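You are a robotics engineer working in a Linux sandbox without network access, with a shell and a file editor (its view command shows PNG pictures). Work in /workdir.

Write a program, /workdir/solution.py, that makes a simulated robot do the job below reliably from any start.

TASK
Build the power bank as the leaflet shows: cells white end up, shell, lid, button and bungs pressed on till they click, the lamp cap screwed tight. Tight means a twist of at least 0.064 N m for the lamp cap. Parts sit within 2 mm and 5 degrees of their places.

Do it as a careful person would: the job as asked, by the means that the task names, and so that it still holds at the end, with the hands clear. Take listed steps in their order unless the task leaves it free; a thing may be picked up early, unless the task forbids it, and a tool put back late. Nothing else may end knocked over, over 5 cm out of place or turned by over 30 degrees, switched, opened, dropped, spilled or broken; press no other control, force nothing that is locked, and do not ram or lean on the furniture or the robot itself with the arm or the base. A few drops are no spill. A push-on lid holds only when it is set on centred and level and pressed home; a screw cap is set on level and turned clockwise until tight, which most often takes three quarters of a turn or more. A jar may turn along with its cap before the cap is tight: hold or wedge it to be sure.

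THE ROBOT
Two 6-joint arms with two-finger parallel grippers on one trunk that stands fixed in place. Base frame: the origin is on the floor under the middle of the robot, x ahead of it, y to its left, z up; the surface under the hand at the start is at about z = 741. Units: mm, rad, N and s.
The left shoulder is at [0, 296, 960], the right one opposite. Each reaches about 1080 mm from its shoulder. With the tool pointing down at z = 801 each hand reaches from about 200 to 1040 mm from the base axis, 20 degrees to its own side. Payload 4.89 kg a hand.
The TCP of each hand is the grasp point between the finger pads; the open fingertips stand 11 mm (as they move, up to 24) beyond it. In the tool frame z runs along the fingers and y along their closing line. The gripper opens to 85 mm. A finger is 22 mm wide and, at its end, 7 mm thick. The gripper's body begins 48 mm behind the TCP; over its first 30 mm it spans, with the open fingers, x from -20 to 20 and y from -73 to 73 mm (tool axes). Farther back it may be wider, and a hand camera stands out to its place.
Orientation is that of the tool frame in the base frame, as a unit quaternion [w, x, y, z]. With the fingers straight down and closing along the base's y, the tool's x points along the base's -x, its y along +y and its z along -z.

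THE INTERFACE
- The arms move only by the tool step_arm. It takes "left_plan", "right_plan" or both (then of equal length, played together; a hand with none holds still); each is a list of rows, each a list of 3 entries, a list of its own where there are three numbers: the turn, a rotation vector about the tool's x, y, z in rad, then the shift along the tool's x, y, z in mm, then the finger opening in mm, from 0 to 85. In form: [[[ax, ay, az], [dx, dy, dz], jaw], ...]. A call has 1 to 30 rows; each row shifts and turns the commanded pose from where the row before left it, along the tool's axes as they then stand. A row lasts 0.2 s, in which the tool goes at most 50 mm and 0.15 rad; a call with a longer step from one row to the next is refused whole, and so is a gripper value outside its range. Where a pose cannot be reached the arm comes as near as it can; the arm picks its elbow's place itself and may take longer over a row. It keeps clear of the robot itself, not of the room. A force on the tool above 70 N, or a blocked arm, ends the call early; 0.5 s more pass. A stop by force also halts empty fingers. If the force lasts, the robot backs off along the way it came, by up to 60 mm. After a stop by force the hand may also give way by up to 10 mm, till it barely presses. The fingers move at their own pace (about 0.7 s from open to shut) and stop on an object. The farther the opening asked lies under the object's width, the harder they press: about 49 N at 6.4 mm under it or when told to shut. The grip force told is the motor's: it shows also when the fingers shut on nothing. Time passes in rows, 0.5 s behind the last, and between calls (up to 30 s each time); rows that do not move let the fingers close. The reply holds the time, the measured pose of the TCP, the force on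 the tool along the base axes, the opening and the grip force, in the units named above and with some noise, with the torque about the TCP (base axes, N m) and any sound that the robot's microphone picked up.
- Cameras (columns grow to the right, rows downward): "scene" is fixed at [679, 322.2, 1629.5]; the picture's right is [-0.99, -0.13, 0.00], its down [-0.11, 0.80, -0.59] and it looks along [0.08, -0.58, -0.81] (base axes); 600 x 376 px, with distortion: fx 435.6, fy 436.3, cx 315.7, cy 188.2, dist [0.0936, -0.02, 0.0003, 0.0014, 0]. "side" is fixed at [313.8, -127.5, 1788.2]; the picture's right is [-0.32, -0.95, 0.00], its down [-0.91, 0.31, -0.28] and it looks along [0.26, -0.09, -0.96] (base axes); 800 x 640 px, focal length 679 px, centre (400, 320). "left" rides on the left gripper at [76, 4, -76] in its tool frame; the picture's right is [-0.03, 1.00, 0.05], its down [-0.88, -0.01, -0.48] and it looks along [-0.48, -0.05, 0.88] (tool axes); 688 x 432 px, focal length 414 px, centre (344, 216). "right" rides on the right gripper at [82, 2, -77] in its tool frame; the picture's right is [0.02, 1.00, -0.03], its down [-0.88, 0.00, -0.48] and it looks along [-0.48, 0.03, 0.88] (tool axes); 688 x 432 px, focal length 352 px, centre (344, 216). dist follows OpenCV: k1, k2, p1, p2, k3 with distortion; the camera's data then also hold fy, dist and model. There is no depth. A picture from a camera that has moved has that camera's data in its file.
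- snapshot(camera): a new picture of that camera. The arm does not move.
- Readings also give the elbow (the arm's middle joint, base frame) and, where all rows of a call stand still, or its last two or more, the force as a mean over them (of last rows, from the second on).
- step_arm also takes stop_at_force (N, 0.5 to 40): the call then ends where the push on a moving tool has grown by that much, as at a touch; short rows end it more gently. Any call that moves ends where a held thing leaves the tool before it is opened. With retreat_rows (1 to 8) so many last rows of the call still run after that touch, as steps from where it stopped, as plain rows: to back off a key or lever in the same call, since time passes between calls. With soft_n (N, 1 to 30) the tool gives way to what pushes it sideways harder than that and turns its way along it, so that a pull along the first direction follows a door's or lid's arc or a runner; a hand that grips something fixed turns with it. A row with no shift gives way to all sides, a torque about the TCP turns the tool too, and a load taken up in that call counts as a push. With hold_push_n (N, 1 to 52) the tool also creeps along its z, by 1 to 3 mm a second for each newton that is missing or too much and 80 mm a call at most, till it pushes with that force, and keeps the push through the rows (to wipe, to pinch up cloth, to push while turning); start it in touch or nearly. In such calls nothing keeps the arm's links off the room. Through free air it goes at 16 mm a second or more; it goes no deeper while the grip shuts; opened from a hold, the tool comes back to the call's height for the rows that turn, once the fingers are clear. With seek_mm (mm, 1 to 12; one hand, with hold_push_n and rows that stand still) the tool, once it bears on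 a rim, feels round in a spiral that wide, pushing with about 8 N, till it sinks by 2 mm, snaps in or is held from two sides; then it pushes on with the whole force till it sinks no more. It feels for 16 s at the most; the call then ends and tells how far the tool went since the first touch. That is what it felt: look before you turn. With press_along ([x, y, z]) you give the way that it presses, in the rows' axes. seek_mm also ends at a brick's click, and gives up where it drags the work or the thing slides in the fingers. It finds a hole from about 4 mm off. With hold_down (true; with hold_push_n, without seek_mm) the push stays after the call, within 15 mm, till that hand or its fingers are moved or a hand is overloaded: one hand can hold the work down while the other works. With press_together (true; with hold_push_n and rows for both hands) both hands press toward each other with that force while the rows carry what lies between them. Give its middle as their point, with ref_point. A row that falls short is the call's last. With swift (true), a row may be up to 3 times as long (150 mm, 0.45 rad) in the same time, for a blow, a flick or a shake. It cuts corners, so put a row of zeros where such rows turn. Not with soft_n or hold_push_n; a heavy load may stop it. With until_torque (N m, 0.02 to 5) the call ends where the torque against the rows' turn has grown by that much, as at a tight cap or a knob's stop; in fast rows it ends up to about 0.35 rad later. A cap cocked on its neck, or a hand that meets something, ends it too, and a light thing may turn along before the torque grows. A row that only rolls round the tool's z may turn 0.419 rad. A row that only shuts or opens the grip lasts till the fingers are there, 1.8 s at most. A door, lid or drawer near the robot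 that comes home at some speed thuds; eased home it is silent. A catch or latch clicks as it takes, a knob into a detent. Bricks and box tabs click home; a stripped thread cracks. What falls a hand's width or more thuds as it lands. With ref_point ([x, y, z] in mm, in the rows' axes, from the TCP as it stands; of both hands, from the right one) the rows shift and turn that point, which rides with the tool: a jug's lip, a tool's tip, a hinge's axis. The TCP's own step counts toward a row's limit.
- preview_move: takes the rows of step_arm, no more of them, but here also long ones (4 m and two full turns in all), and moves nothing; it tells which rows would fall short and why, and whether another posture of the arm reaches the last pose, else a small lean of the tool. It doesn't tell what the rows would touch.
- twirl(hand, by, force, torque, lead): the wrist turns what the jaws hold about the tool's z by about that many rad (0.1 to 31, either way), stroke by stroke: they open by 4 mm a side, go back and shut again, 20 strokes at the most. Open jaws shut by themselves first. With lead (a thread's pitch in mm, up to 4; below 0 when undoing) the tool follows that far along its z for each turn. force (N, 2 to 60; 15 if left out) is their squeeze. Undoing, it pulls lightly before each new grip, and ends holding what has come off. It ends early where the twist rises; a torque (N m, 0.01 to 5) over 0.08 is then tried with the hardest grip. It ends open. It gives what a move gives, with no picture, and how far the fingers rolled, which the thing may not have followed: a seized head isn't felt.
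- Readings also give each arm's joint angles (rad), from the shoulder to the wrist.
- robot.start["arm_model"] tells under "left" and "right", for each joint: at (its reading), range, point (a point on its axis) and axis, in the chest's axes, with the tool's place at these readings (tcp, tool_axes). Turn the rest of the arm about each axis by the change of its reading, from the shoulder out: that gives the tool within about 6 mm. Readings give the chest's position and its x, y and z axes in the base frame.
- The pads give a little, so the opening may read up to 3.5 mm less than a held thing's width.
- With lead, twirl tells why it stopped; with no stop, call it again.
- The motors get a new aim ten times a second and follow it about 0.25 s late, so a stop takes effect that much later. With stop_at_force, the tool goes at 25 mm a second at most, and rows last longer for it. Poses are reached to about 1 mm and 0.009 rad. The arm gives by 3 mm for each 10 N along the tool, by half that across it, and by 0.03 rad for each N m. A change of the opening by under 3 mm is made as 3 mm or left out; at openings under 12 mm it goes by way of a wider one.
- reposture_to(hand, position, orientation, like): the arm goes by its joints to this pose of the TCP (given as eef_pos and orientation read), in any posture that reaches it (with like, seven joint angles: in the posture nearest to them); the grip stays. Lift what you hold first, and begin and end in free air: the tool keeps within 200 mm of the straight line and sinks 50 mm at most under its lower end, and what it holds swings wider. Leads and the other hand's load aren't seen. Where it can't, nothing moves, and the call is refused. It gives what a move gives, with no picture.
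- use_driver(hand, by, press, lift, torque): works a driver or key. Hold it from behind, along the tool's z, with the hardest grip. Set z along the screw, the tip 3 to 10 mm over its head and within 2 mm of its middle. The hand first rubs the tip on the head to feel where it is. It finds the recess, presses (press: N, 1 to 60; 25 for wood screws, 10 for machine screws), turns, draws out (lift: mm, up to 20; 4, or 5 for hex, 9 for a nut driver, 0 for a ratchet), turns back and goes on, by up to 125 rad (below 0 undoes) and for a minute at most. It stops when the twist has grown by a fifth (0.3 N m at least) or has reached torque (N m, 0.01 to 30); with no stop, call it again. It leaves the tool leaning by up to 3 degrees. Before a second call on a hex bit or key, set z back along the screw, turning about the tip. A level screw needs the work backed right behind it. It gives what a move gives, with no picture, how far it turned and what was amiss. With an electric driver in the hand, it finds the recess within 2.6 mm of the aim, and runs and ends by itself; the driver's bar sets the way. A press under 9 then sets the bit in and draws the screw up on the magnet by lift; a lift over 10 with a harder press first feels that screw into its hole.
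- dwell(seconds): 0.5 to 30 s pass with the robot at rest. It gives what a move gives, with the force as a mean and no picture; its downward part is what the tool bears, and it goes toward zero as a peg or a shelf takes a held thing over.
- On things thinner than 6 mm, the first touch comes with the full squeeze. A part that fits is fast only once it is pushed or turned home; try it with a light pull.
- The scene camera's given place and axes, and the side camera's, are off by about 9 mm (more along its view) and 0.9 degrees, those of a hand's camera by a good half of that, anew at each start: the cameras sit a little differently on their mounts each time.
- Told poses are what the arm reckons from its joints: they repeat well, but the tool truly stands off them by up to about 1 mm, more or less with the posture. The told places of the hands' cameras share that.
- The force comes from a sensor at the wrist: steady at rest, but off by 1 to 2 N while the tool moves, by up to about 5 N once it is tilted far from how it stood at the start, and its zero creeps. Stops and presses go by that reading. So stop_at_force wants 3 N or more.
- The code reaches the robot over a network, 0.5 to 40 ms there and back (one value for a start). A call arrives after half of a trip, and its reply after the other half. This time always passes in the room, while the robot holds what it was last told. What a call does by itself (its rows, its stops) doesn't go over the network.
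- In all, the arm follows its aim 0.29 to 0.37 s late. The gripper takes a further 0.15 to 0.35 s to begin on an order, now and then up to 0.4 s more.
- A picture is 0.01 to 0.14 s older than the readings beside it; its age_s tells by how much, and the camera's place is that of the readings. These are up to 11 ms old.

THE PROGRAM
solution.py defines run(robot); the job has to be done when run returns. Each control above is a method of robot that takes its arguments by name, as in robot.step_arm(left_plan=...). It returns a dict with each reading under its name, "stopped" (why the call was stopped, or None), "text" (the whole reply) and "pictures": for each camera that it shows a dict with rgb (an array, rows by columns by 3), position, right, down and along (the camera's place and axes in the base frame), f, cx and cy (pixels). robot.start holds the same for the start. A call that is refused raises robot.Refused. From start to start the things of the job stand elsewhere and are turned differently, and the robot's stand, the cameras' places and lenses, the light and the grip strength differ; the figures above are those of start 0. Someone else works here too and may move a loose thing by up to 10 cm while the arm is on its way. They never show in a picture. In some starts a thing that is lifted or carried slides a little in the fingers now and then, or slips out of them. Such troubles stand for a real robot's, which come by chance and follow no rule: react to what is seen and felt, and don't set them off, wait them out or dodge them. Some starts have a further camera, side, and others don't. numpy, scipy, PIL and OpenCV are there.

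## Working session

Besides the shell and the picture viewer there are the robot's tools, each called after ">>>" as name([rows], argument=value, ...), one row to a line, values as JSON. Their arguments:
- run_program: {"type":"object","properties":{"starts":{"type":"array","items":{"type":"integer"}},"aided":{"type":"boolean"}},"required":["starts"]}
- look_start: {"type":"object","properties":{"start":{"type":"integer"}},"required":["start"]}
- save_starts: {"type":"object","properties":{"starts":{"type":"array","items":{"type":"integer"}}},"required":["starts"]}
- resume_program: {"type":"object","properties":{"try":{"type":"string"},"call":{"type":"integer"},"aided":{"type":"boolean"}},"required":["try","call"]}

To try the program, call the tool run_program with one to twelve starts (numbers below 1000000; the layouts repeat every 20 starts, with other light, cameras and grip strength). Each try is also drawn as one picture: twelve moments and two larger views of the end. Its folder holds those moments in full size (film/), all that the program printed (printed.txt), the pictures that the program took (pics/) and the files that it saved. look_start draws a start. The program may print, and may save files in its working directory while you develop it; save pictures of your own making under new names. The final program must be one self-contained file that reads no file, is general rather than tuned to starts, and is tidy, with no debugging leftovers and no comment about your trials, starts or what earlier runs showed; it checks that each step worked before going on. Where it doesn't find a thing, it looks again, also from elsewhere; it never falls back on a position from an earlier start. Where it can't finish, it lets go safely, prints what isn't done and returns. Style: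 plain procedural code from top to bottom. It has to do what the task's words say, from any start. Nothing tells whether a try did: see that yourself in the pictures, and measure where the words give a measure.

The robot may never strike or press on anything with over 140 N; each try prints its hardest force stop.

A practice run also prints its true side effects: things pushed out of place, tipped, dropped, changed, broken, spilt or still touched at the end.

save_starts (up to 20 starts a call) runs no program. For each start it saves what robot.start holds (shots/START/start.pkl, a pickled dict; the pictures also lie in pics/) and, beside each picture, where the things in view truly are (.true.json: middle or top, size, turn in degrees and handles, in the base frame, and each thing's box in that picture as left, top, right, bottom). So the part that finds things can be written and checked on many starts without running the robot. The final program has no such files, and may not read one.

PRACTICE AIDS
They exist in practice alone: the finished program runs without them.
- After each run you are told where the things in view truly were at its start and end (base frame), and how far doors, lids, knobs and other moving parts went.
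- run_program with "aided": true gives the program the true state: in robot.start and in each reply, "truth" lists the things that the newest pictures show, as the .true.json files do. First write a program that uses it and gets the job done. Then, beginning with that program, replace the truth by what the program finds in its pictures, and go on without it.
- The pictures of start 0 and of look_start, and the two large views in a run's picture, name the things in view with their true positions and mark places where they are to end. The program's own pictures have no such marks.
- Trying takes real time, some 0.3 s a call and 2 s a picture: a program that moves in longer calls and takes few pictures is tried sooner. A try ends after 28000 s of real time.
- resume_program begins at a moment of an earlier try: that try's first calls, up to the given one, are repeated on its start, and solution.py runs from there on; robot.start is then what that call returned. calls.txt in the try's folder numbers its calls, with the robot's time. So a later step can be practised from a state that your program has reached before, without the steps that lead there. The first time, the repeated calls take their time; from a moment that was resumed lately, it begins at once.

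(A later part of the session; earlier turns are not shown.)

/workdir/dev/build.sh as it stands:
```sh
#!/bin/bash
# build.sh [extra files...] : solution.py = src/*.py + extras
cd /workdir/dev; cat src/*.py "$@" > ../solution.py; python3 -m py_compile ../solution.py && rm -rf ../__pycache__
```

View /workdir/runs/050_start200/film.png

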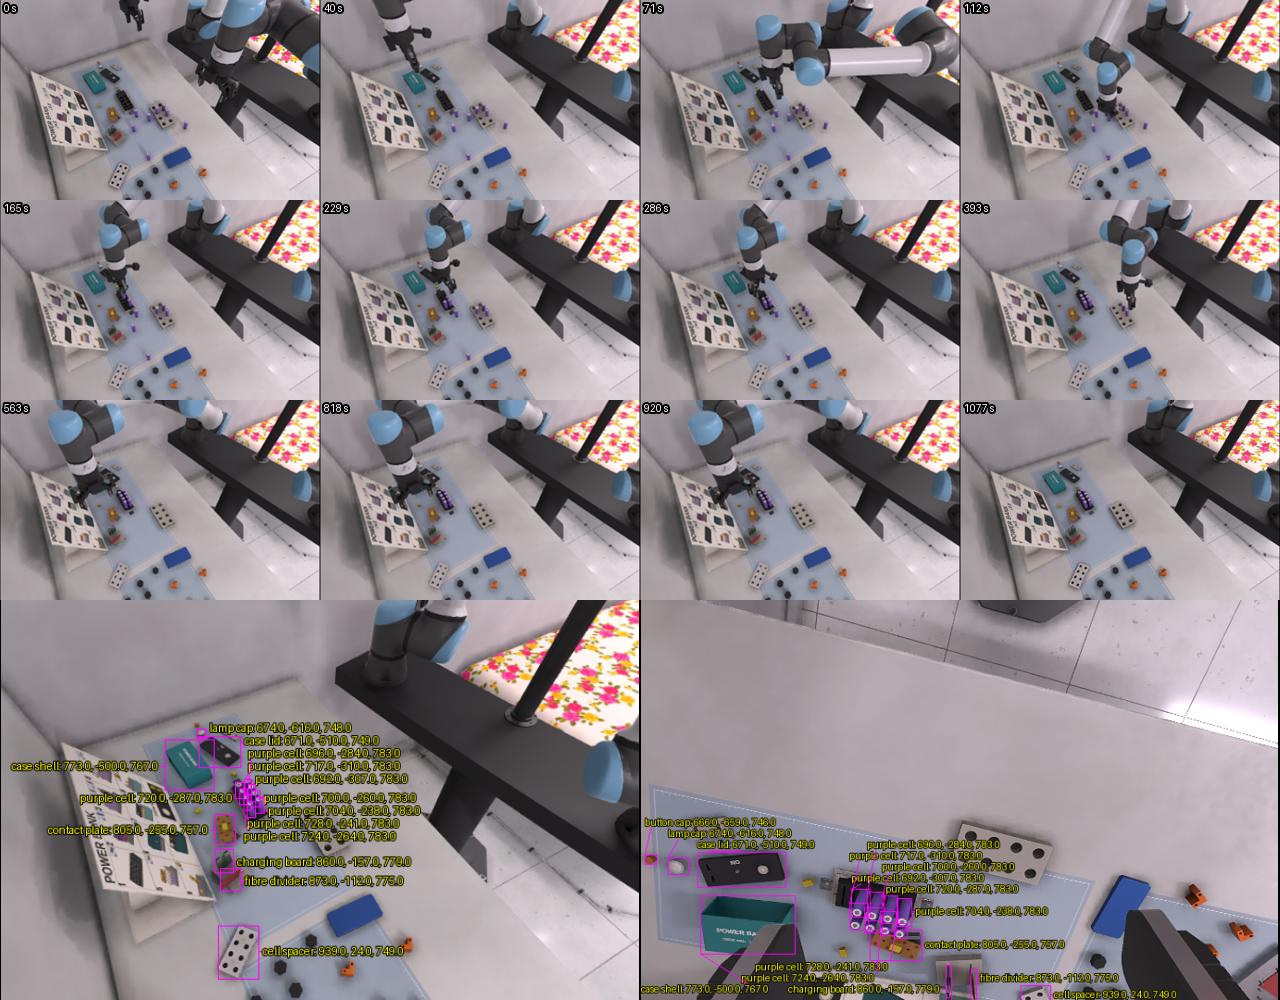

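```bash
cd /workdir/runs; cp ../solution.py ../dev/sol_050.py; ls 050_start200 050_start200/pics | head -40; ls 050_start200/pics | wc -l; head -5 050_start200/calls.txt; cat ../dev/tile.py; cat ../dev/rep.sh; cat ../dev/show.py; cat ../dev/w.py
```

```text
050_start200:
calls.txt
film
film.png
pics
printed.txt
solution.py

050_start200/pics:
000_left.json
000_left.png
000_right.json
000_right.png
000_scene.json
000_scene.png
000_side.json
000_side.png
005_right.json
005_right.png
008_right.json
008_right.png
010_right.json
010_right.png
013_right.json
013_right.png
015_right.json
015_right.png
018_right.json
018_right.png
020_right.json
020_right.png
023_right.json
023_right.png
025_right.json
025_right.png
028_right.json
028_right.png
030_right.json
030_right.png
033_right.json
324
1 3.7 s step_arm
2 7.0 s step_arm
3 10.4 s step_arm
4 10.5 s snapshot
5 14.8 s step_arm
import cv2, numpy as np, sys
out=sys.argv[1]; cols=int(sys.argv[2]); sc=float(sys.argv[3])
ims=[]
for f in sys.argv[4:]:
    crop=None
    if ':' in f:
        f,c=f.split(':'); crop=[int(x) for x in c.split(',')]
    im=cv2.imread(f)
    if crop: im=im[crop[1]:crop[3],crop[0]:crop[2]]
    im=cv2.resize(im,None,fx=sc,fy=sc,interpolation=cv2.INTER_CUBIC if sc>1 else cv2.INTER_AREA)
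    cv2.putText(im,f.split('/')[-1][:-4],(4,14),0,0.45,(0,255,255),1)
    ims.append(im)
H=max(i.shape[0] for i in ims);W=max(i.shape[1] for i in ims)
ims=[cv2.copyMakeBorder(i,0,H-i.shape[0],0,W-i.shape[1],0) for i in ims]
while len(ims)%cols: ims.append(ims[0]*0)
cv2.imwrite(out,np.vstack([np.hstack(ims[j:j+cols]) for j in range(0,len(ims),cols)]))
#!/bin/bash
# rep.sh RUN : troubles per start
for d in /workdir/runs/$(printf %03d $1)_*; do echo "== ${d##*start} $(tail -1 $d/printed.txt)"; grep -E "TROUBLE|SLID|examined|pop|missing \['|^[0-9]+ left" $d/notes.txt | cut -c1-${2:-110}; done
# show.py run start cols scale n1 n2 ...
exec(open('/workdir/dev/off.py').read())
d=rundir(int(sys.argv[1]),sys.argv[2]); ns=[int(a) for a in sys.argv[5:]]
ims=[label(bgr(V(d,n)),n) for n in ns]; sheet(ims,int(sys.argv[3]),sc=float(sys.argv[4]))
exec(open('/workdir/dev/off.py').read())
def S(r,s,n=None):
    d=rundir(r,s); f=sorted(glob.glob(d+'/s????.pkl'))[-1] if n is None else f'{d}/s{n:04d}.pkl'
    use(pickle.load(open(f,'rb'))); STATE.setdefault('knocks',0); return int(f[-8:-4])
def B(p): return apply(invert(STATE['bench']),p).round()
def parked():
    for h in OTHER:
        STATE[h]['aim']=rolled_pose(h,np.array([370,450 if h=='left' else -170,1230.]),np.array([0,0,-1.]),0); note_parked(h)
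def surveys(old=True):
    for s in range(20,40) if old else []:
        vs=views(s,'survey'); use(vs[-1][2]); STATE['scale']=vs[0][2]['scale']; yield s,[v[1] for v in vs]
    for d in sorted(glob.glob('/workdir/runs/02[68]_*')):
        vs=[]
        for n in nums(d):
            v=V(d,n)
            if 'survey' in v['tag']: vs.append(v)
            if len(vs)==6: break
        yield int(d.split('start')[1]),vs
```

```bash
cd /workdir/runs; cat ../dev/off.py; awk '$2>425 && $2<580' 050_start200/calls.txt | tr '\n' ';'; ls 050_start200/pics/*.png | sed 's/.*\///' | tr '\n' ' '; echo;  ls 050_start209/pics/*.png | sed 's/.*\///' | tr '\n' ' ' | cut -c1-2500
```

```text
import glob, pickle, sys, os, time
exec(''.join(open(f).read() for f in sorted(glob.glob('/workdir/dev/src/*.py'))))
np.set_printoptions(precision=2, suppress=True, linewidth=160)
def load(path):
    d = pickle.load(open(path, 'rb'))
    STATE.clear(); STATE.update(d['state'])
    return d['view']
def bgr(view): return np.ascontiguousarray(view['rgb'][..., ::-1])
def sheet(ims, cols, out='/workdir/dev/v.png', sc=1):
    ims = [cv2.resize(i, None, fx=sc, fy=sc, interpolation=cv2.INTER_CUBIC if sc > 1 else cv2.INTER_AREA) for i in ims]
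    H = max(i.shape[0] for i in ims); W = max(i.shape[1] for i in ims)
    ims = [cv2.copyMakeBorder(i, 0, H - i.shape[0], 0, W - i.shape[1], 0) for i in ims]
    while len(ims) % cols: ims.append(ims[0] * 0)
    cv2.imwrite(out, np.vstack([np.hstack(ims[j:j + cols]) for j in range(0, len(ims), cols)]))
TRUTH = pickle.load(open('/workdir/dev/truth.pkl', 'rb'))
def folder(s): return glob.glob(f'/workdir/runs/0[01][901]_start{s}')[-1]
def views(s, tag=None):
    out = []
    for f in sorted(glob.glob(folder(s) + '/v*.pkl')):
        d = pickle.load(open(f, 'rb'))
        t = d['state'].get('tag') or 'calib'
        if tag is None or t == tag:
            out.append((t, d['view'], d['state']))
    return out
def use(state): STATE.clear(); STATE.update(state)
def views(s, tag=None):
    out = []; white = {}
    for f in sorted(glob.glob(folder(s) + '/v*.pkl')):
        d = pickle.load(open(f, 'rb'))
        t = d['state'].get('tag') or 'calib'
        h = d['view']['hand']
        if h not in white or tag is None or t == tag or (not isinstance(tag, str) and t in tag):
            use(d['state'])
            if h in white: STATE[h]['white'] = white[h]
            v = prepared(d['view']); white[h] = STATE[h]['white']
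            if tag is None or t == tag or (not isinstance(tag, str) and t in tag):
                out.append((t, v, d['state']))
    return out
def bgr(view): return np.ascontiguousarray(np.clip(view['rgb'][..., ::-1], 0, 255).astype(np.uint8))
NAMES = {'purple cell': 'cell', 'fibre divider': 'divider', 'charging board': 'board', 'cell spacer': 'spacer', 'contact plate': 'plate', 'case shell': 'shell', 'case lid': 'lid', 'lamp cap': 'cap', 'button cap': 'button'}
def tpose(t):
    c = t['centre']; return upright([c[0], c[1], t['foot_top_z'][0]], np.radians(t['yaw']))
def draw(im, view, loops, pose, col=(0, 0, 255), k=1, o=(0, 0)):
    for pts, n, l in outline_samples(view, eye(view), pose, STATE['scale'], loops):
        for p in (project(view, apply(pose, pts * STATE['scale'])) - o + .5) * k - .5:
            cv2.circle(im, (int(p[0] * 8), int(p[1] * 8)), 8, col, -1, cv2.LINE_AA, 3)
def crop(view, loops, pose, r, n=340):
    c = apply(pose, np.vstack([l['points'] for l in loops]).mean(0) * STATE['scale']); x, y = project(view, c); k = n / 2 / r
    M = np.array([[k, 0, -(x - r - .5) * k - .5], [0, k, -(y - r - .5) * k - .5]])
    im = cv2.warpAffine(bgr(view), M, (n, n), flags=cv2.INTER_CUBIC); draw(im, view, loops, pose, k=k, o=(x - r, y - r)); return im
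def rundir(r, s='*'): return glob.glob(f'/workdir/runs/{r:03d}_start{s}')[0]
def V(d, n):
    d = pickle.load(open(f'{d}/v{n:04d}.pkl', 'rb')); use(d['state']); v = d['view']
    v['rgb'] = cv2.imdecode(v.pop('png'), 1); v = prepared(v); v['tag'] = d['tag']; v['truth'] = d['truth']; v['n'] = n
    return v
def nums(d): return [int(f[-8:-4]) for f in sorted(glob.glob(d + '/v????.pkl'))]
def six(pose): return np.r_[pose[:3, 3], np.degrees(rotation_vector(pose))].round(1)
def note(*a): print(" ", *[round(float(x), 2) if isinstance(x, (float, np.floating)) else x for x in a])
def label(im, t): cv2.putText(im, str(t), (4, 14), 0, .5, (0, 255, 255)); return im
def noted(n,v): return v
def mark(*a): pass
def patch_state():
    if "bench" in STATE: STATE.setdefault("next leaflet", (STATE["bench"] @ EASEL, (-1100, 0, -150), (-490, 330, 0)))
    for k, v in dict(knocks=0, snags=[], astray={}, surveys=1).items(): STATE.setdefault(k, v)
    STATE["right"].setdefault("reckoning", np.eye(4))
    if STATE["left"].get("calibrated"): STATE["left"].setdefault("reckoning", np.eye(4))
    for h in OTHER: STATE[h].setdefault("shy", 0); STATE[h].setdefault("trail", [])
    for t in STATE.get("things",[]): t.setdefault("askew", False); t.setdefault("fetched", False)
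def use(state): STATE.clear(); STATE.update(state); patch_state()
254 425.4 s step_arm;255 426.2 s step_arm;256 427.1 s step_arm;257 431.1 s step_arm;258 432.3 s step_arm;259 434.0 s step_arm;260 437.7 s step_arm;261 437.7 s snapshot;262 441.4 s step_arm;263 441.5 s snapshot;264 445.0 s step_arm;265 445.0 s snapshot;266 448.7 s step_arm;267 448.8 s snapshot;268 450.5 s step_arm;269 452.5 s step_arm;270 453.4 s step_arm;271 454.3 s step_arm;272 455.1 s step_arm;273 456.0 s step_arm;274 456.9 s step_arm;275 457.8 s step_arm;276 458.6 s step_arm;277 460.9 s step_arm;278 460.9 s snapshot;279 462.4 s step_arm;280 464.1 s step_arm;281 468.6 s step_arm;282 468.6 s snapshot;283 472.6 s step_arm;284 473.4 s step_arm;285 474.3 s step_arm;286 475.2 s step_arm;287 479.0 s step_arm;288 480.1 s step_arm;289 481.8 s step_arm;290 485.4 s step_arm;291 485.5 s snapshot;292 489.2 s step_arm;293 489.2 s snapshot;294 493.2 s step_arm;295 493.2 s snapshot;296 496.9 s step_arm;297 497.0 s snapshot;298 498.5 s step_arm;299 500.3 s step_arm;300 501.2 s step_arm;301 502.1 s step_arm;302 504.3 s step_arm;303 504.4 s snapshot;304 505.9 s step_arm;305 507.5 s step_arm;306 509.0 s step_arm;307 511.8 s step_arm;308 511.9 s snapshot;309 515.4 s step_arm;310 515.4 s snapshot;311 518.9 s step_arm;312 519.0 s snapshot;313 524.9 s step_arm;314 524.9 s snapshot;315 527.8 s step_arm;316 527.9 s snapshot;317 532.0 s step_arm;318 532.0 s snapshot;319 534.9 s step_arm;320 534.9 s snapshot;321 539.2 s step_arm;322 539.3 s snapshot;323 563.0 s step_arm;324 563.0 s snapshot;325 566.5 s step_arm;326 566.5 s snapshot;327 570.0 s step_arm;328 570.1 s snapshot;329 576.0 s step_arm;330 576.1 s snapshot;331 579.0 s step_arm;332 579.0 s snapshot;000_left.png 000_right.png 000_scene.png 000_side.png 005_right.png 008_right.png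 010_right.png 013_right.png 015_right.png 018_right.png 020_right.png 023_right.png 025_right.png 028_right.png 030_right.png 033_right.png 035_right.png 040_left.png 042_left.png 045_left.png 047_left.png 050_left.png 052_left.png 058_right.png 060_right.png 073_right.png 078_right.png 091_right.png 094_right.png 096_right.png 099_right.png 108_right.png 113_right.png 122_right.png 125_right.png 127_right.png 129_right.png 142_right.png 146_right.png 156_right.png 158_right.png 160_right.png 163_right.png 174_right.png 179_right.png 193_right.png 196_right.png 198_right.png 200_right.png 212_right.png 216_right.png 230_right.png 233_right.png 235_right.png 237_right.png 247_right.png 251_right.png 264_right.png 266_right.png 268_right.png 271_right.png 282_right.png 287_right.png 300_right.png 303_right.png 305_right.png 307_right.png 318_right.png 323_right.png 332_right.png 334_right.png 336_right.png 339_right.png 345_right.png 350_right.png 352_right.png 354_right.png 357_right.png 359_right.png 361_right.png 363_right.png 365_right.png 368_right.png 370_right.png 372_right.png 374_right.png 376_right.png 378_right.png 380_right.png 382_right.png 385_right.png 387_right.png 389_right.png 391_right.png 393_right.png 395_right.png 397_right.png 399_right.png 402_right.png 404_right.png 406_right.png 408_right.png 410_right.png 412_right.png 414_right.png 416_right.png 419_right.png 421_right.png 423_right.png 425_right.png 427_right.png 429_right.png 431_right.png 433_right.png 436_right.png 438_right.png 440_right.png 442_right.png 444_right.png 446_right.png 448_right.png 450_right.png 453_right.png 455_right.png 457_right.png 459_right.png 461_right.png 463_right.png 465_right.png 467_right.png 470_right.png 472_right.png 474_right.png 476_right.png 478_right.png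 480_right.png 482_right.png 484_right.png 487_right.png 489_right.png 491_right.png 493_right.png 495_right.png 497_right.png 499_right.png 501_right.png 504_right.png 506_right.png 508_right.png 510_right.png 512_right.png 514_right.png 516_right.png 518_right.png 521_right.png 523_right.png 525_right.png 527_right.png 529_right.png 531_right.png 533_right.png 535_right.png 
000_left.png 000_right.png 000_scene.png 000_side.png 005_right.png 008_right.png 010_right.png 013_right.png 015_right.png 018_right.png 020_right.png 023_right.png 025_right.png 028_right.png 030_right.png 033_right.png 035_right.png 040_left.png 042_left.png 045_left.png 047_left.png 050_left.png 052_left.png 058_right.png 060_right.png 073_right.png 078_right.png 094_right.png 096_right.png 099_right.png 101_right.png 1038_right.png 1040_right.png 1042_right.png 1044_right.png 1046_right.png 1050_right.png 1052_right.png 1054_right.png 1056_right.png 1058_right.png 1060_right.png 1064_right.png 1068_right.png 1080_right.png 1125_right.png 1127_right.png 1129_right.png 1131_right.png 1133_right.png 1136_right.png 1138_right.png 1140_right.png 1142_right.png 1144_right.png 1146_right.png 114_right.png 1154_right.png 1159_right.png 118_right.png 1208_right.png 1210_right.png 1212_right.png 1215_right.png 1217_right.png 1220_right.png 1222_right.png 1224_right.png 1226_right.png 1228_right.png 1230_right.png 1234_right.png 1238_right.png 1282_right.png 1284_right.png 1286_right.png 1288_right.png 1290_right.png 1293_right.png 1295_right.png 1297_right.png 1299_right.png 1301_right.png 1303_right.png 1314_right.png 1318_right.png 133_right.png 1365_right.png 1367_right.png 1369_right.png 136_right.png 1371_right.png 1373_right.png 1376_right.png 1378_right.png 1381_right.png 1383_right.png 1385_right.png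 1387_right.png 138_right.png 1398_right.png 1403_right.png 140_right.png 1448_right.png 1450_right.png 151_right.png 156_right.png 170_right.png 172_right.png 175_right.png 177_right.png 189_right.png 193_right.png 201_right.png 204_right.png 206_right.png 208_right.png 212_right.png 217_right.png 231_right.png 233_right.png 235_right.png 238_right.png 242_right.png 246_right.png 253_right.png 255_right.png 257_right.png 260_right.png 271_right.png 275_right.png 282_right.png 284_right.png 286_right.png 289_right.png 295_right.png 299_right.png 307_right.png 309_right.png 311_right.png 313_right.png 325_right.png 329_right.png 340_right.png 373_right.png 392_right.png 394_right.png 396_right.png 398_right.png 409_right.png 414_right.png 426_right.png 429_right.png 431_right.png 433_right.png 442_right.png 446_right.png 453_right.png 455_right.png 457_right.png 459_right.png 470_right.png 475_right.png 483_right.png 485_right.png 487_right.png 489_right.png 496_right.png 501_right.png 514_right.png 517_right.png 527_right.png 531_right.png 579_right.png 581_
```

```bash
cd /workdir/runs/050_start209/pics; ls *.png | sed 's/_.*//' | sort -n | awk '$1>425 && $1<720' | tr '\n' ' '; python3 /workdir/dev/tile.py /workdir/dev/v.png 3 0.75 {475,483,485,487,489,496,501,514,517,527,531,579}_right.png; awk '$1>=486 && $1<=582' ../calls.txt | tr '\n' ';'
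```

```text
426 429 431 433 442 446 453 455 457 459 470 475 483 485 487 489 496 501 514 517 527 531 579 581 583 585 587 590 592 595 597 599 601 606 610 660 662 664 666 668 671 673 675 677 679 682 688 692 486 792.9 s step_arm;487 794.7 s step_arm;488 796.5 s step_arm;489 798.3 s step_arm;490 800.1 s step_arm;491 801.9 s step_arm;492 803.1 s step_arm;493 804.7 s step_arm;494 807.2 s step_arm;495 809.0 s step_arm;496 809.8 s step_arm;497 812.8 s step_arm;498 814.6 s step_arm;499 816.4 s step_arm;500 818.8 s step_arm;501 820.6 s step_arm;502 822.9 s step_arm;503 825.2 s step_arm;504 827.7 s step_arm;505 830.0 s step_arm;506 831.6 s step_arm;507 833.5 s step_arm;508 835.3 s step_arm;509 836.1 s step_arm;510 836.9 s step_arm;511 837.7 s step_arm;512 838.5 s step_arm;513 839.3 s step_arm;514 840.1 s step_arm;515 840.9 s step_arm;516 843.9 s step_arm;517 846.3 s step_arm;518 848.1 s step_arm;519 849.9 s step_arm;520 851.8 s step_arm;521 854.2 s step_arm;522 856.0 s step_arm;523 857.8 s step_arm;524 859.5 s step_arm;525 861.1 s step_arm;526 865.4 s step_arm;527 865.4 s snapshot;528 869.0 s step_arm;529 869.1 s snapshot;530 875.3 s step_arm;531 875.4 s snapshot;532 878.8 s step_arm;533 878.9 s snapshot;534 882.3 s step_arm;535 882.3 s snapshot;536 890.8 s step_arm;537 891.6 s step_arm;538 891.6 s snapshot;539 895.6 s step_arm;540 895.7 s snapshot;541 899.7 s step_arm;542 899.8 s snapshot;543 903.8 s step_arm;544 903.9 s snapshot;545 910.3 s step_arm;546 910.4 s snapshot;547 914.0 s step_arm;548 914.1 s snapshot;549 915.3 s step_arm;550 917.1 s step_arm;551 917.9 s step_arm;552 920.1 s step_arm;553 920.2 s snapshot;554 921.6 s step_arm;555 923.2 s step_arm;556 925.0 s step_arm;557 925.1 s snapshot;558 926.8 s step_arm;559 927.6 s step_arm;560 928.4 s step_arm;561 929.2 s step_arm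;562 931.8 s step_arm;563 933.6 s step_arm;564 935.4 s step_arm;565 937.2 s step_arm;566 939.0 s step_arm;567 940.9 s step_arm;568 942.7 s step_arm;569 943.9 s step_arm;570 945.7 s step_arm;571 952.5 s step_arm;572 954.4 s step_arm;573 955.2 s step_arm;574 956.0 s step_arm;575 956.8 s step_arm;576 957.6 s step_arm;577 960.6 s step_arm;578 962.4 s step_arm;579 964.2 s step_arm;580 967.0 s step_arm;581 969.4 s step_arm;582 971.9 s step_arm;
```

View /workdir/dev/v.png

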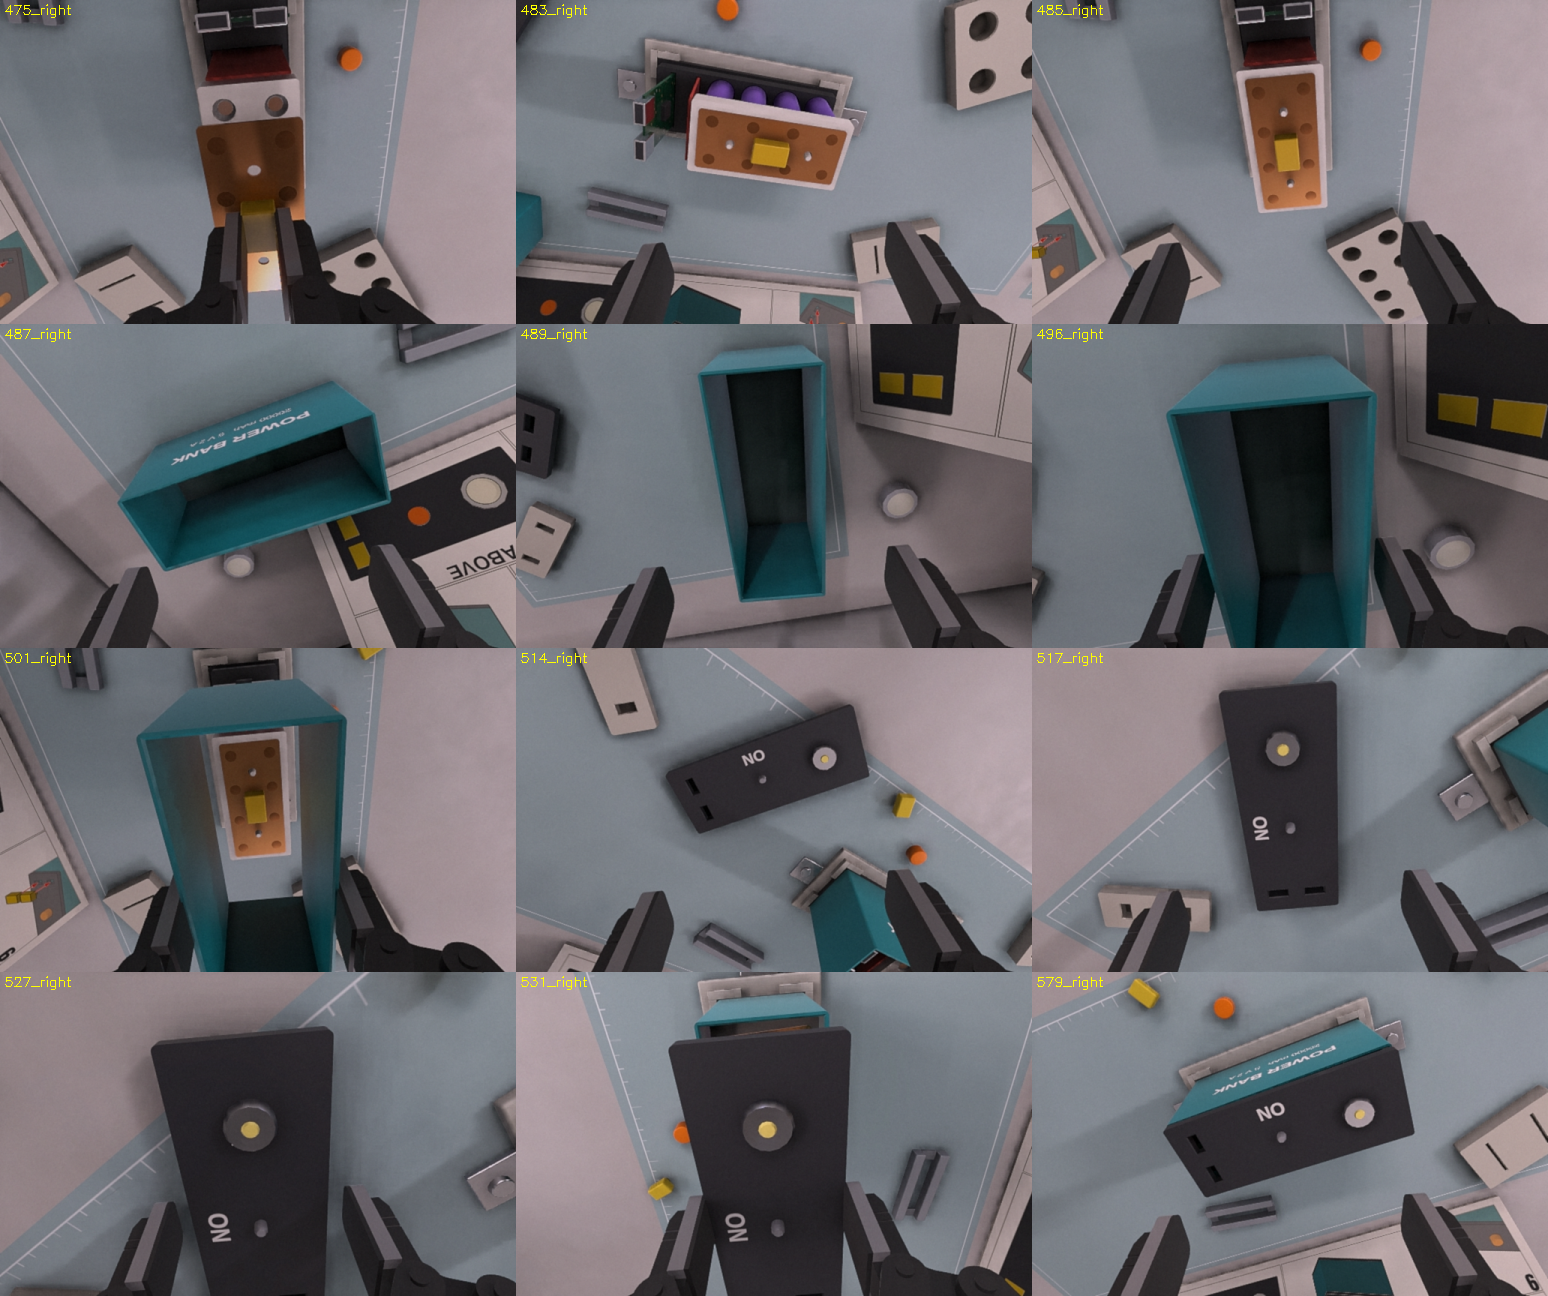

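```bash
cd /workdir/runs/050_start209/pics; python3 /workdir/dev/tile.py /workdir/dev/v.png 3 2.4 514_right.png:380,290,600,432 517_right.png:468,0,688,220 531_right.png:220,0,440,160 610_right.png:220,0,440,160 692_right.png:220,0,440,160 501_right.png:220,60,440,300; cat 501_right.json | head -30; awk '$1>=455 && $1<=490' ../calls.txt | tr '\n' ';'; cat /workdir/dev/mkresume.py; cat /workdir/dev/tr.py
```

```text
{"position": [622.5, -321.3, 1027.7], "right": [-0.9841, 0.1755, 0.0265], "down": [0.166, 0.857, 0.4881], "along": [0.0629, 0.4846, -0.8724], "f": 421.1, "cx": 344.0, "cy": 216.0, "age_s": 0.045}455 737.1 s step_arm;456 743.8 s step_arm;457 750.4 s step_arm;458 752.7 s step_arm;459 754.5 s step_arm;460 756.3 s step_arm;461 758.1 s step_arm;462 759.2 s step_arm;463 761.0 s step_arm;464 764.1 s step_arm;465 764.1 s snapshot;466 768.0 s step_arm;467 768.0 s snapshot;468 769.5 s step_arm;469 771.3 s step_arm;470 772.1 s step_arm;471 772.9 s step_arm;472 773.7 s step_arm;473 774.5 s step_arm;474 775.3 s step_arm;475 776.1 s step_arm;476 778.3 s step_arm;477 778.4 s snapshot;478 779.6 s step_arm;479 781.2 s step_arm;480 785.0 s step_arm;481 785.1 s snapshot;482 786.8 s step_arm;483 787.6 s step_arm;484 788.4 s step_arm;485 791.1 s step_arm;486 792.9 s step_arm;487 794.7 s step_arm;488 796.5 s step_arm;489 798.3 s step_arm;490 800.1 s step_arm;import sys,glob
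d=glob.glob(f'/workdir/runs/{int(sys.argv[1]):03d}_start'+(sys.argv[3] if len(sys.argv)>3 else '*'))[0]; n=int(sys.argv[2])
open('/workdir/dev/resume.py','w').write('\n_RESUME = (%d, %r)\n'%(n,open(f'{d}/s{n:04d}.pkl','rb').read()))
# tr.py run start [from] : truth heights of the assembly at each picture
exec(open('/workdir/dev/w.py').read())
d=rundir(int(sys.argv[1]),sys.argv[2]); last=None
for n in nums(d):
    D=pickle.load(open(f'{d}/v{n:04d}.pkl','rb')); use(D['state'])
    if not D['truth'] or 'bench' not in STATE or len(fitted('cell'))<8 or n<int((sys.argv[3:]or[0])[0]): continue
    out={}; cz=[]
    for t in D['truth']:
        p=apply(invert(STATE['bench']),t['centre'])
        if abs(p[0])<80 and abs(p[1])<30:
            if t['name']=='purple cell': cz.append(p[2])
            elif t['name'] in ('case shell','case lid','cell spacer','lamp cap','button cap'): out[NAMES[t['name']]]='%d..%d'%tuple(t['foot_top_z'])
    if cz: out['cells']='%.1f'%np.mean(cz)
    key={k:v for k,v in out.items() if last is None or last.get(k)!=v}
    if key: print(n,D['tag'].split('/')[1],*[f'{k} {v}' for k,v in key.items()])
    last={**(last or {}),**out}
```

View /workdir/dev/v.png

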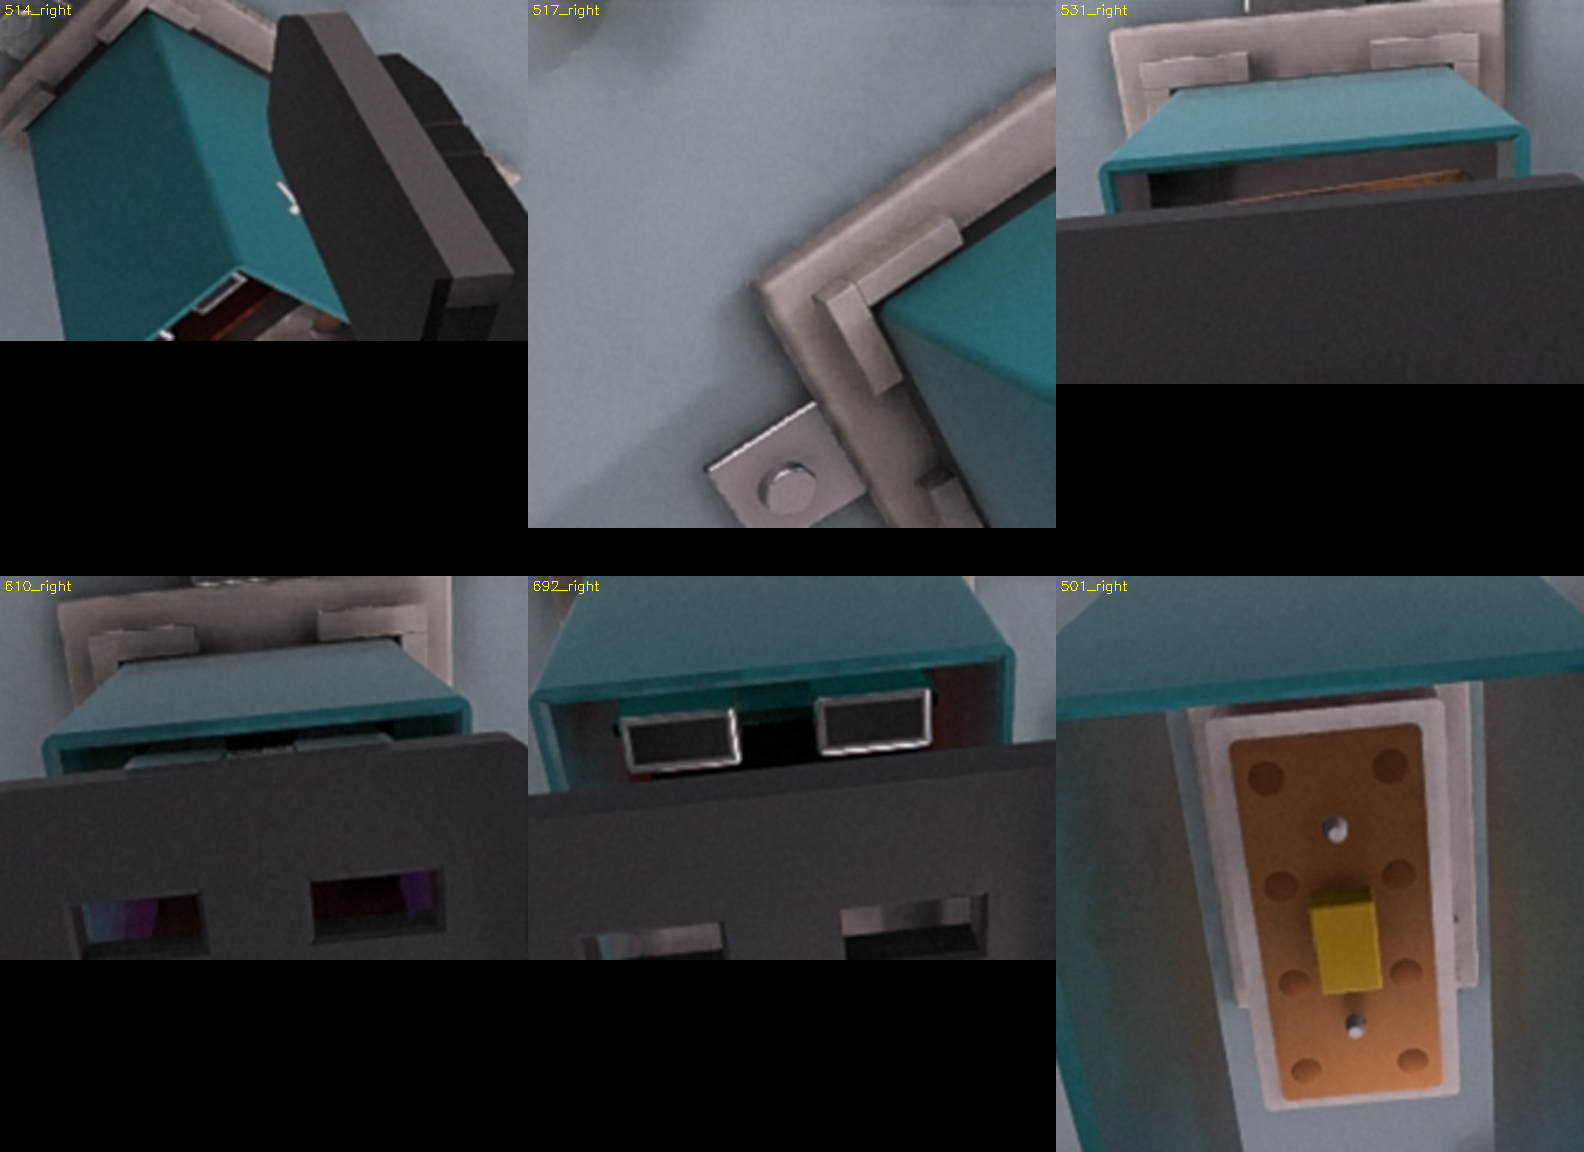

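```bash
cd /workdir; awk '$1>=445 && $1<=466' runs/050_start209/calls.txt | tr '\n' ';'; cat > solution.py <<'EOF'
def run(robot):
    s = robot.start
    print({k: s.get(k) for k in ("right_eef_pos", "right_force", "right_moment", "stopped", "heard")})
    r = robot.snapshot(camera="right")
    for t in r.get("truth") or []:
        if t["name"] in ("contact plate", "cell spacer", "case shell", "charging board", "fibre divider"):
            print(t)
EOF
```

```text
445 720.9 s step_arm;446 721.7 s step_arm;447 723.9 s step_arm;448 723.9 s snapshot;449 725.1 s step_arm;450 726.8 s step_arm;451 733.4 s step_arm;452 733.4 s snapshot;453 735.5 s step_arm;454 736.3 s step_arm;455 737.1 s step_arm;456 743.8 s step_arm;457 750.4 s step_arm;458 752.7 s step_arm;459 754.5 s step_arm;460 756.3 s step_arm;461 758.1 s step_arm;462 759.2 s step_arm;463 761.0 s step_arm;464 764.1 s step_arm;465 764.1 s snapshot;466 768.0 s step_arm;
```

>>> resume_program(try="050_start209", call=456, aided=true)

```text
start 209: the program ran to its end; ended at 744 s after 1 calls; force stops 0; side effects: bank shell is still touched; picture: runs/051_start209/film.png
truly, at the start (base frame, mm): purple cell middle [526.0, 116.0, 779.0], turned -6.0 degrees; purple cell middle [672.0, -9.0, 779.0], turned -26.0 degrees; purple cell middle [521.0, 3.0, 783.0], turned 7.0 degrees; purple cell middle [559.0, 19.0, 783.0], turned 172.0 degrees; purple cell middle [537.0, -34.0, 783.0], turned 117.0 degrees; purple cell middle [575.0, -17.0, 783.0], turned -79.0 degrees; purple cell middle [496.0, -246.0, 779.0], turned 127.0 degrees; purple cell middle [561.0, -148.0, 779.0], turned -15.0 degrees; fibre divider middle [774.0, -43.0, 781.0], turned -71.0 degrees; charging board middle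 [789.0, -84.0, 787.0], turned -71.0 degrees; cell spacer middle [760.0, -345.0, 765.0], turned 92.0 degrees; contact plate middle [752.0, 60.0, 752.0], turned -115.0 degrees; case shell middle [757.0, -501.0, 786.0], turned -101.0 degrees; case lid middle [558.0, -409.0, 755.0], turned -40.0 degrees; lamp cap middle [845.0, -569.0, 754.0], turned 161.0 degrees; button cap middle [561.0, -255.0, 751.0], turned 115.0 degrees
truly, at the end (base frame, mm): purple cell middle [647.0, -209.0, 791.0], turned -101.0 degrees; purple cell middle [622.0, -207.0, 791.0], turned 29.0 degrees; purple cell middle [618.0, -257.0, 791.0], turned 32.0 degrees; purple cell middle [620.0, -232.0, 791.0], turned -162.0 degrees; purple cell middle [643.0, -259.0, 791.0], turned 38.0 degrees; purple cell middle [645.0, -234.0, 791.0], turned -158.0 degrees; purple cell middle [650.0, -184.0, 791.0], turned 123.0 degrees; purple cell middle [623.0, -182.0, 791.0], turned -20.0 degrees; fibre divider middle [629.0, -274.0, 789.0], turned 86.0 degrees; charging board middle [628.0, -295.0, 795.0], turned 86.0 degrees; cell spacer middle [634.0, -220.0, 823.0], turned -95.0 degrees; contact plate middle [634.0, -220.0, 830.0], turned -94.0 degrees; case shell middle [633.0, -237.0, 840.0], turned 86.0 degrees; case lid middle [558.0, -409.0, 755.0], turned -40.0 degrees; lamp cap middle [845.0, -569.0, 754.0], turned 161.0 degrees; button cap middle [561.0, -255.0, 751.0], turned 115.0 degrees
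{'right_eef_pos': [633.4, -237.0, 880.6], 'right_force': [0.0, 0.3, -0.4], 'right_moment': [-0.04, -0.02, 0.03], 'stopped': None, 'heard': None}
{'name': 'fibre divider', 'centre': [629.0, -274.0, 789.0], 'size': [2.0, 42.0, 62.0], 'yaw': 86.0, 'tilt': 4, 'foot_top_z': [758.0, 820.0]}
{'name': 'charging board', 'centre': [628.0, -295.0, 795.0], 'size': [8.0, 42.0, 73.0], 'yaw': 86.0, 'tilt': 4, 'foot_top_z': [758.0, 831.0]}
{'name': 'cell spacer', 'centre': [634.0, -220.0, 823.0], 'size': [99.0, 49.0, 16.0], 'yaw': -95.0, 'tilt': 0, 'foot_top_z': [815.0, 831.0]}
{'name': 'contact plate', 'centre': [634.0, -220.0, 830.0], 'size': [92.0, 40.0, 10.0], 'yaw': -94.0, 'tilt': 0, 'foot_top_z': [825.0, 835.0]}
{'name': 'case shell', 'centre': [633.0, -237.0, 840.0], 'size': [140.0, 55.0, 80.0], 'yaw': 86.0, 'tilt': 0, 'foot_top_z': [800.0, 880.0]}
```

>>> resume_program(try="050_start209", call=458, aided=true)

```text
start 209: the program ran to its end; ended at 753 s after 1 calls; force stops 0; side effects: bank shell is still touched; picture: runs/052_start209/film.png
truly, at the start (base frame, mm): purple cell middle [526.0, 116.0, 779.0], turned -6.0 degrees; purple cell middle [672.0, -9.0, 779.0], turned -26.0 degrees; purple cell middle [521.0, 3.0, 783.0], turned 7.0 degrees; purple cell middle [559.0, 19.0, 783.0], turned 172.0 degrees; purple cell middle [537.0, -34.0, 783.0], turned 117.0 degrees; purple cell middle [575.0, -17.0, 783.0], turned -79.0 degrees; purple cell middle [496.0, -246.0, 779.0], turned 127.0 degrees; purple cell middle [561.0, -148.0, 779.0], turned -15.0 degrees; fibre divider middle [774.0, -43.0, 781.0], turned -71.0 degrees; charging board middle [789.0, -84.0, 787.0], turned -71.0 degrees; cell spacer middle [760.0, -345.0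, 765.0], turned 92.0 degrees; contact plate middle [752.0, 60.0, 752.0], turned -115.0 degrees; case shell middle [757.0, -501.0, 786.0], turned -101.0 degrees; case lid middle [558.0, -409.0, 755.0], turned -40.0 degrees; lamp cap middle [845.0, -569.0, 754.0], turned 161.0 degrees; button cap middle [561.0, -255.0, 751.0], turned 115.0 degrees
truly, at the end (base frame, mm): purple cell middle [624.0, -182.0, 791.0], turned -20.0 degrees; fibre divider middle [629.0, -273.0, 789.0], turned 86.0 degrees; charging board middle [628.0, -295.0, 795.0], turned 86.0 degrees; cell spacer middle [634.0, -220.0, 823.0], turned -94.0 degrees; contact plate middle [634.0, -219.0, 830.0], turned -94.0 degrees; case shell middle [633.0, -237.0, 800.0], turned 86.0 degrees; case lid middle [558.0, -409.0, 755.0], turned -40.0 degrees; lamp cap middle [845.0, -569.0, 754.0], turned 161.0 degrees; button cap middle [561.0, -255.0, 751.0], turned 115.0 degrees; port bung middle [528.0, -302.0, 753.0], turned 115.0 degrees; port bung middle [422.0, -605.0, 753.0], turned 84.0 degrees; case bottom middle [632.0, -237.0, 761.0], turned -94.0 degrees; plate rest middle [750.0, -345.0, 752.0], turned -103.0 degrees; board stand middle [782.0, -65.0, 754.0], turned -71.0 degrees; cell stand middle [548.0, -7.0, 754.0], turned -67.0 degrees; leaflet middle [929.0, -297.0, 876.0], turned -94.0 degrees
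{'right_eef_pos': [633.1, -237.2, 840.0], 'right_force': [-0.3, 0.3, 0.7], 'right_moment': [-0.03, -0.01, 0.03], 'stopped': "stopped in row 9 (right hand): the force on the tool changed by as much as was asked; the commanded pose now lies on the row's line, as far along as the tool got", 'heard': None}
{'name': 'fibre divider', 'centre': [629.0, -273.0, 789.0], 'size': [2.0, 42.0, 62.0], 'yaw': 86.0, 'tilt': 4, 'foot_top_z': [758.0, 820.0]}
{'name': 'charging board', 'centre': [628.0, -295.0, 795.0], 'size': [8.0, 42.0, 73.0], 'yaw': 86.0, 'tilt': 4, 'foot_top_z': [758.0, 831.0]}
{'name': 'cell spacer', 'centre': [634.0, -220.0, 823.0], 'size': [99.0, 49.0, 16.0], 'yaw': -94.0, 'tilt': 0, 'foot_top_z': [815.0, 831.0]}
{'name': 'contact plate', 'centre': [634.0, -219.0, 830.0], 'size': [92.0, 40.0, 10.0], 'yaw': -94.0, 'tilt': 0, 'foot_top_z': [825.0, 835.0]}
{'name': 'case shell', 'centre': [633.0, -237.0, 800.0], 'size': [140.0, 55.0, 80.0], 'yaw': 86.0, 'tilt': 0, 'foot_top_z': [760.0, 839.0]}
```

```bash
cd /workdir/runs/050_start200/pics; python3 /workdir/dev/tile.py /workdir/dev/v.png 3 0.75 {336,339,345,357,359,361}_right.png; cd /workdir/dev; ./build.sh hook.py
```

```text
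(no output)
```

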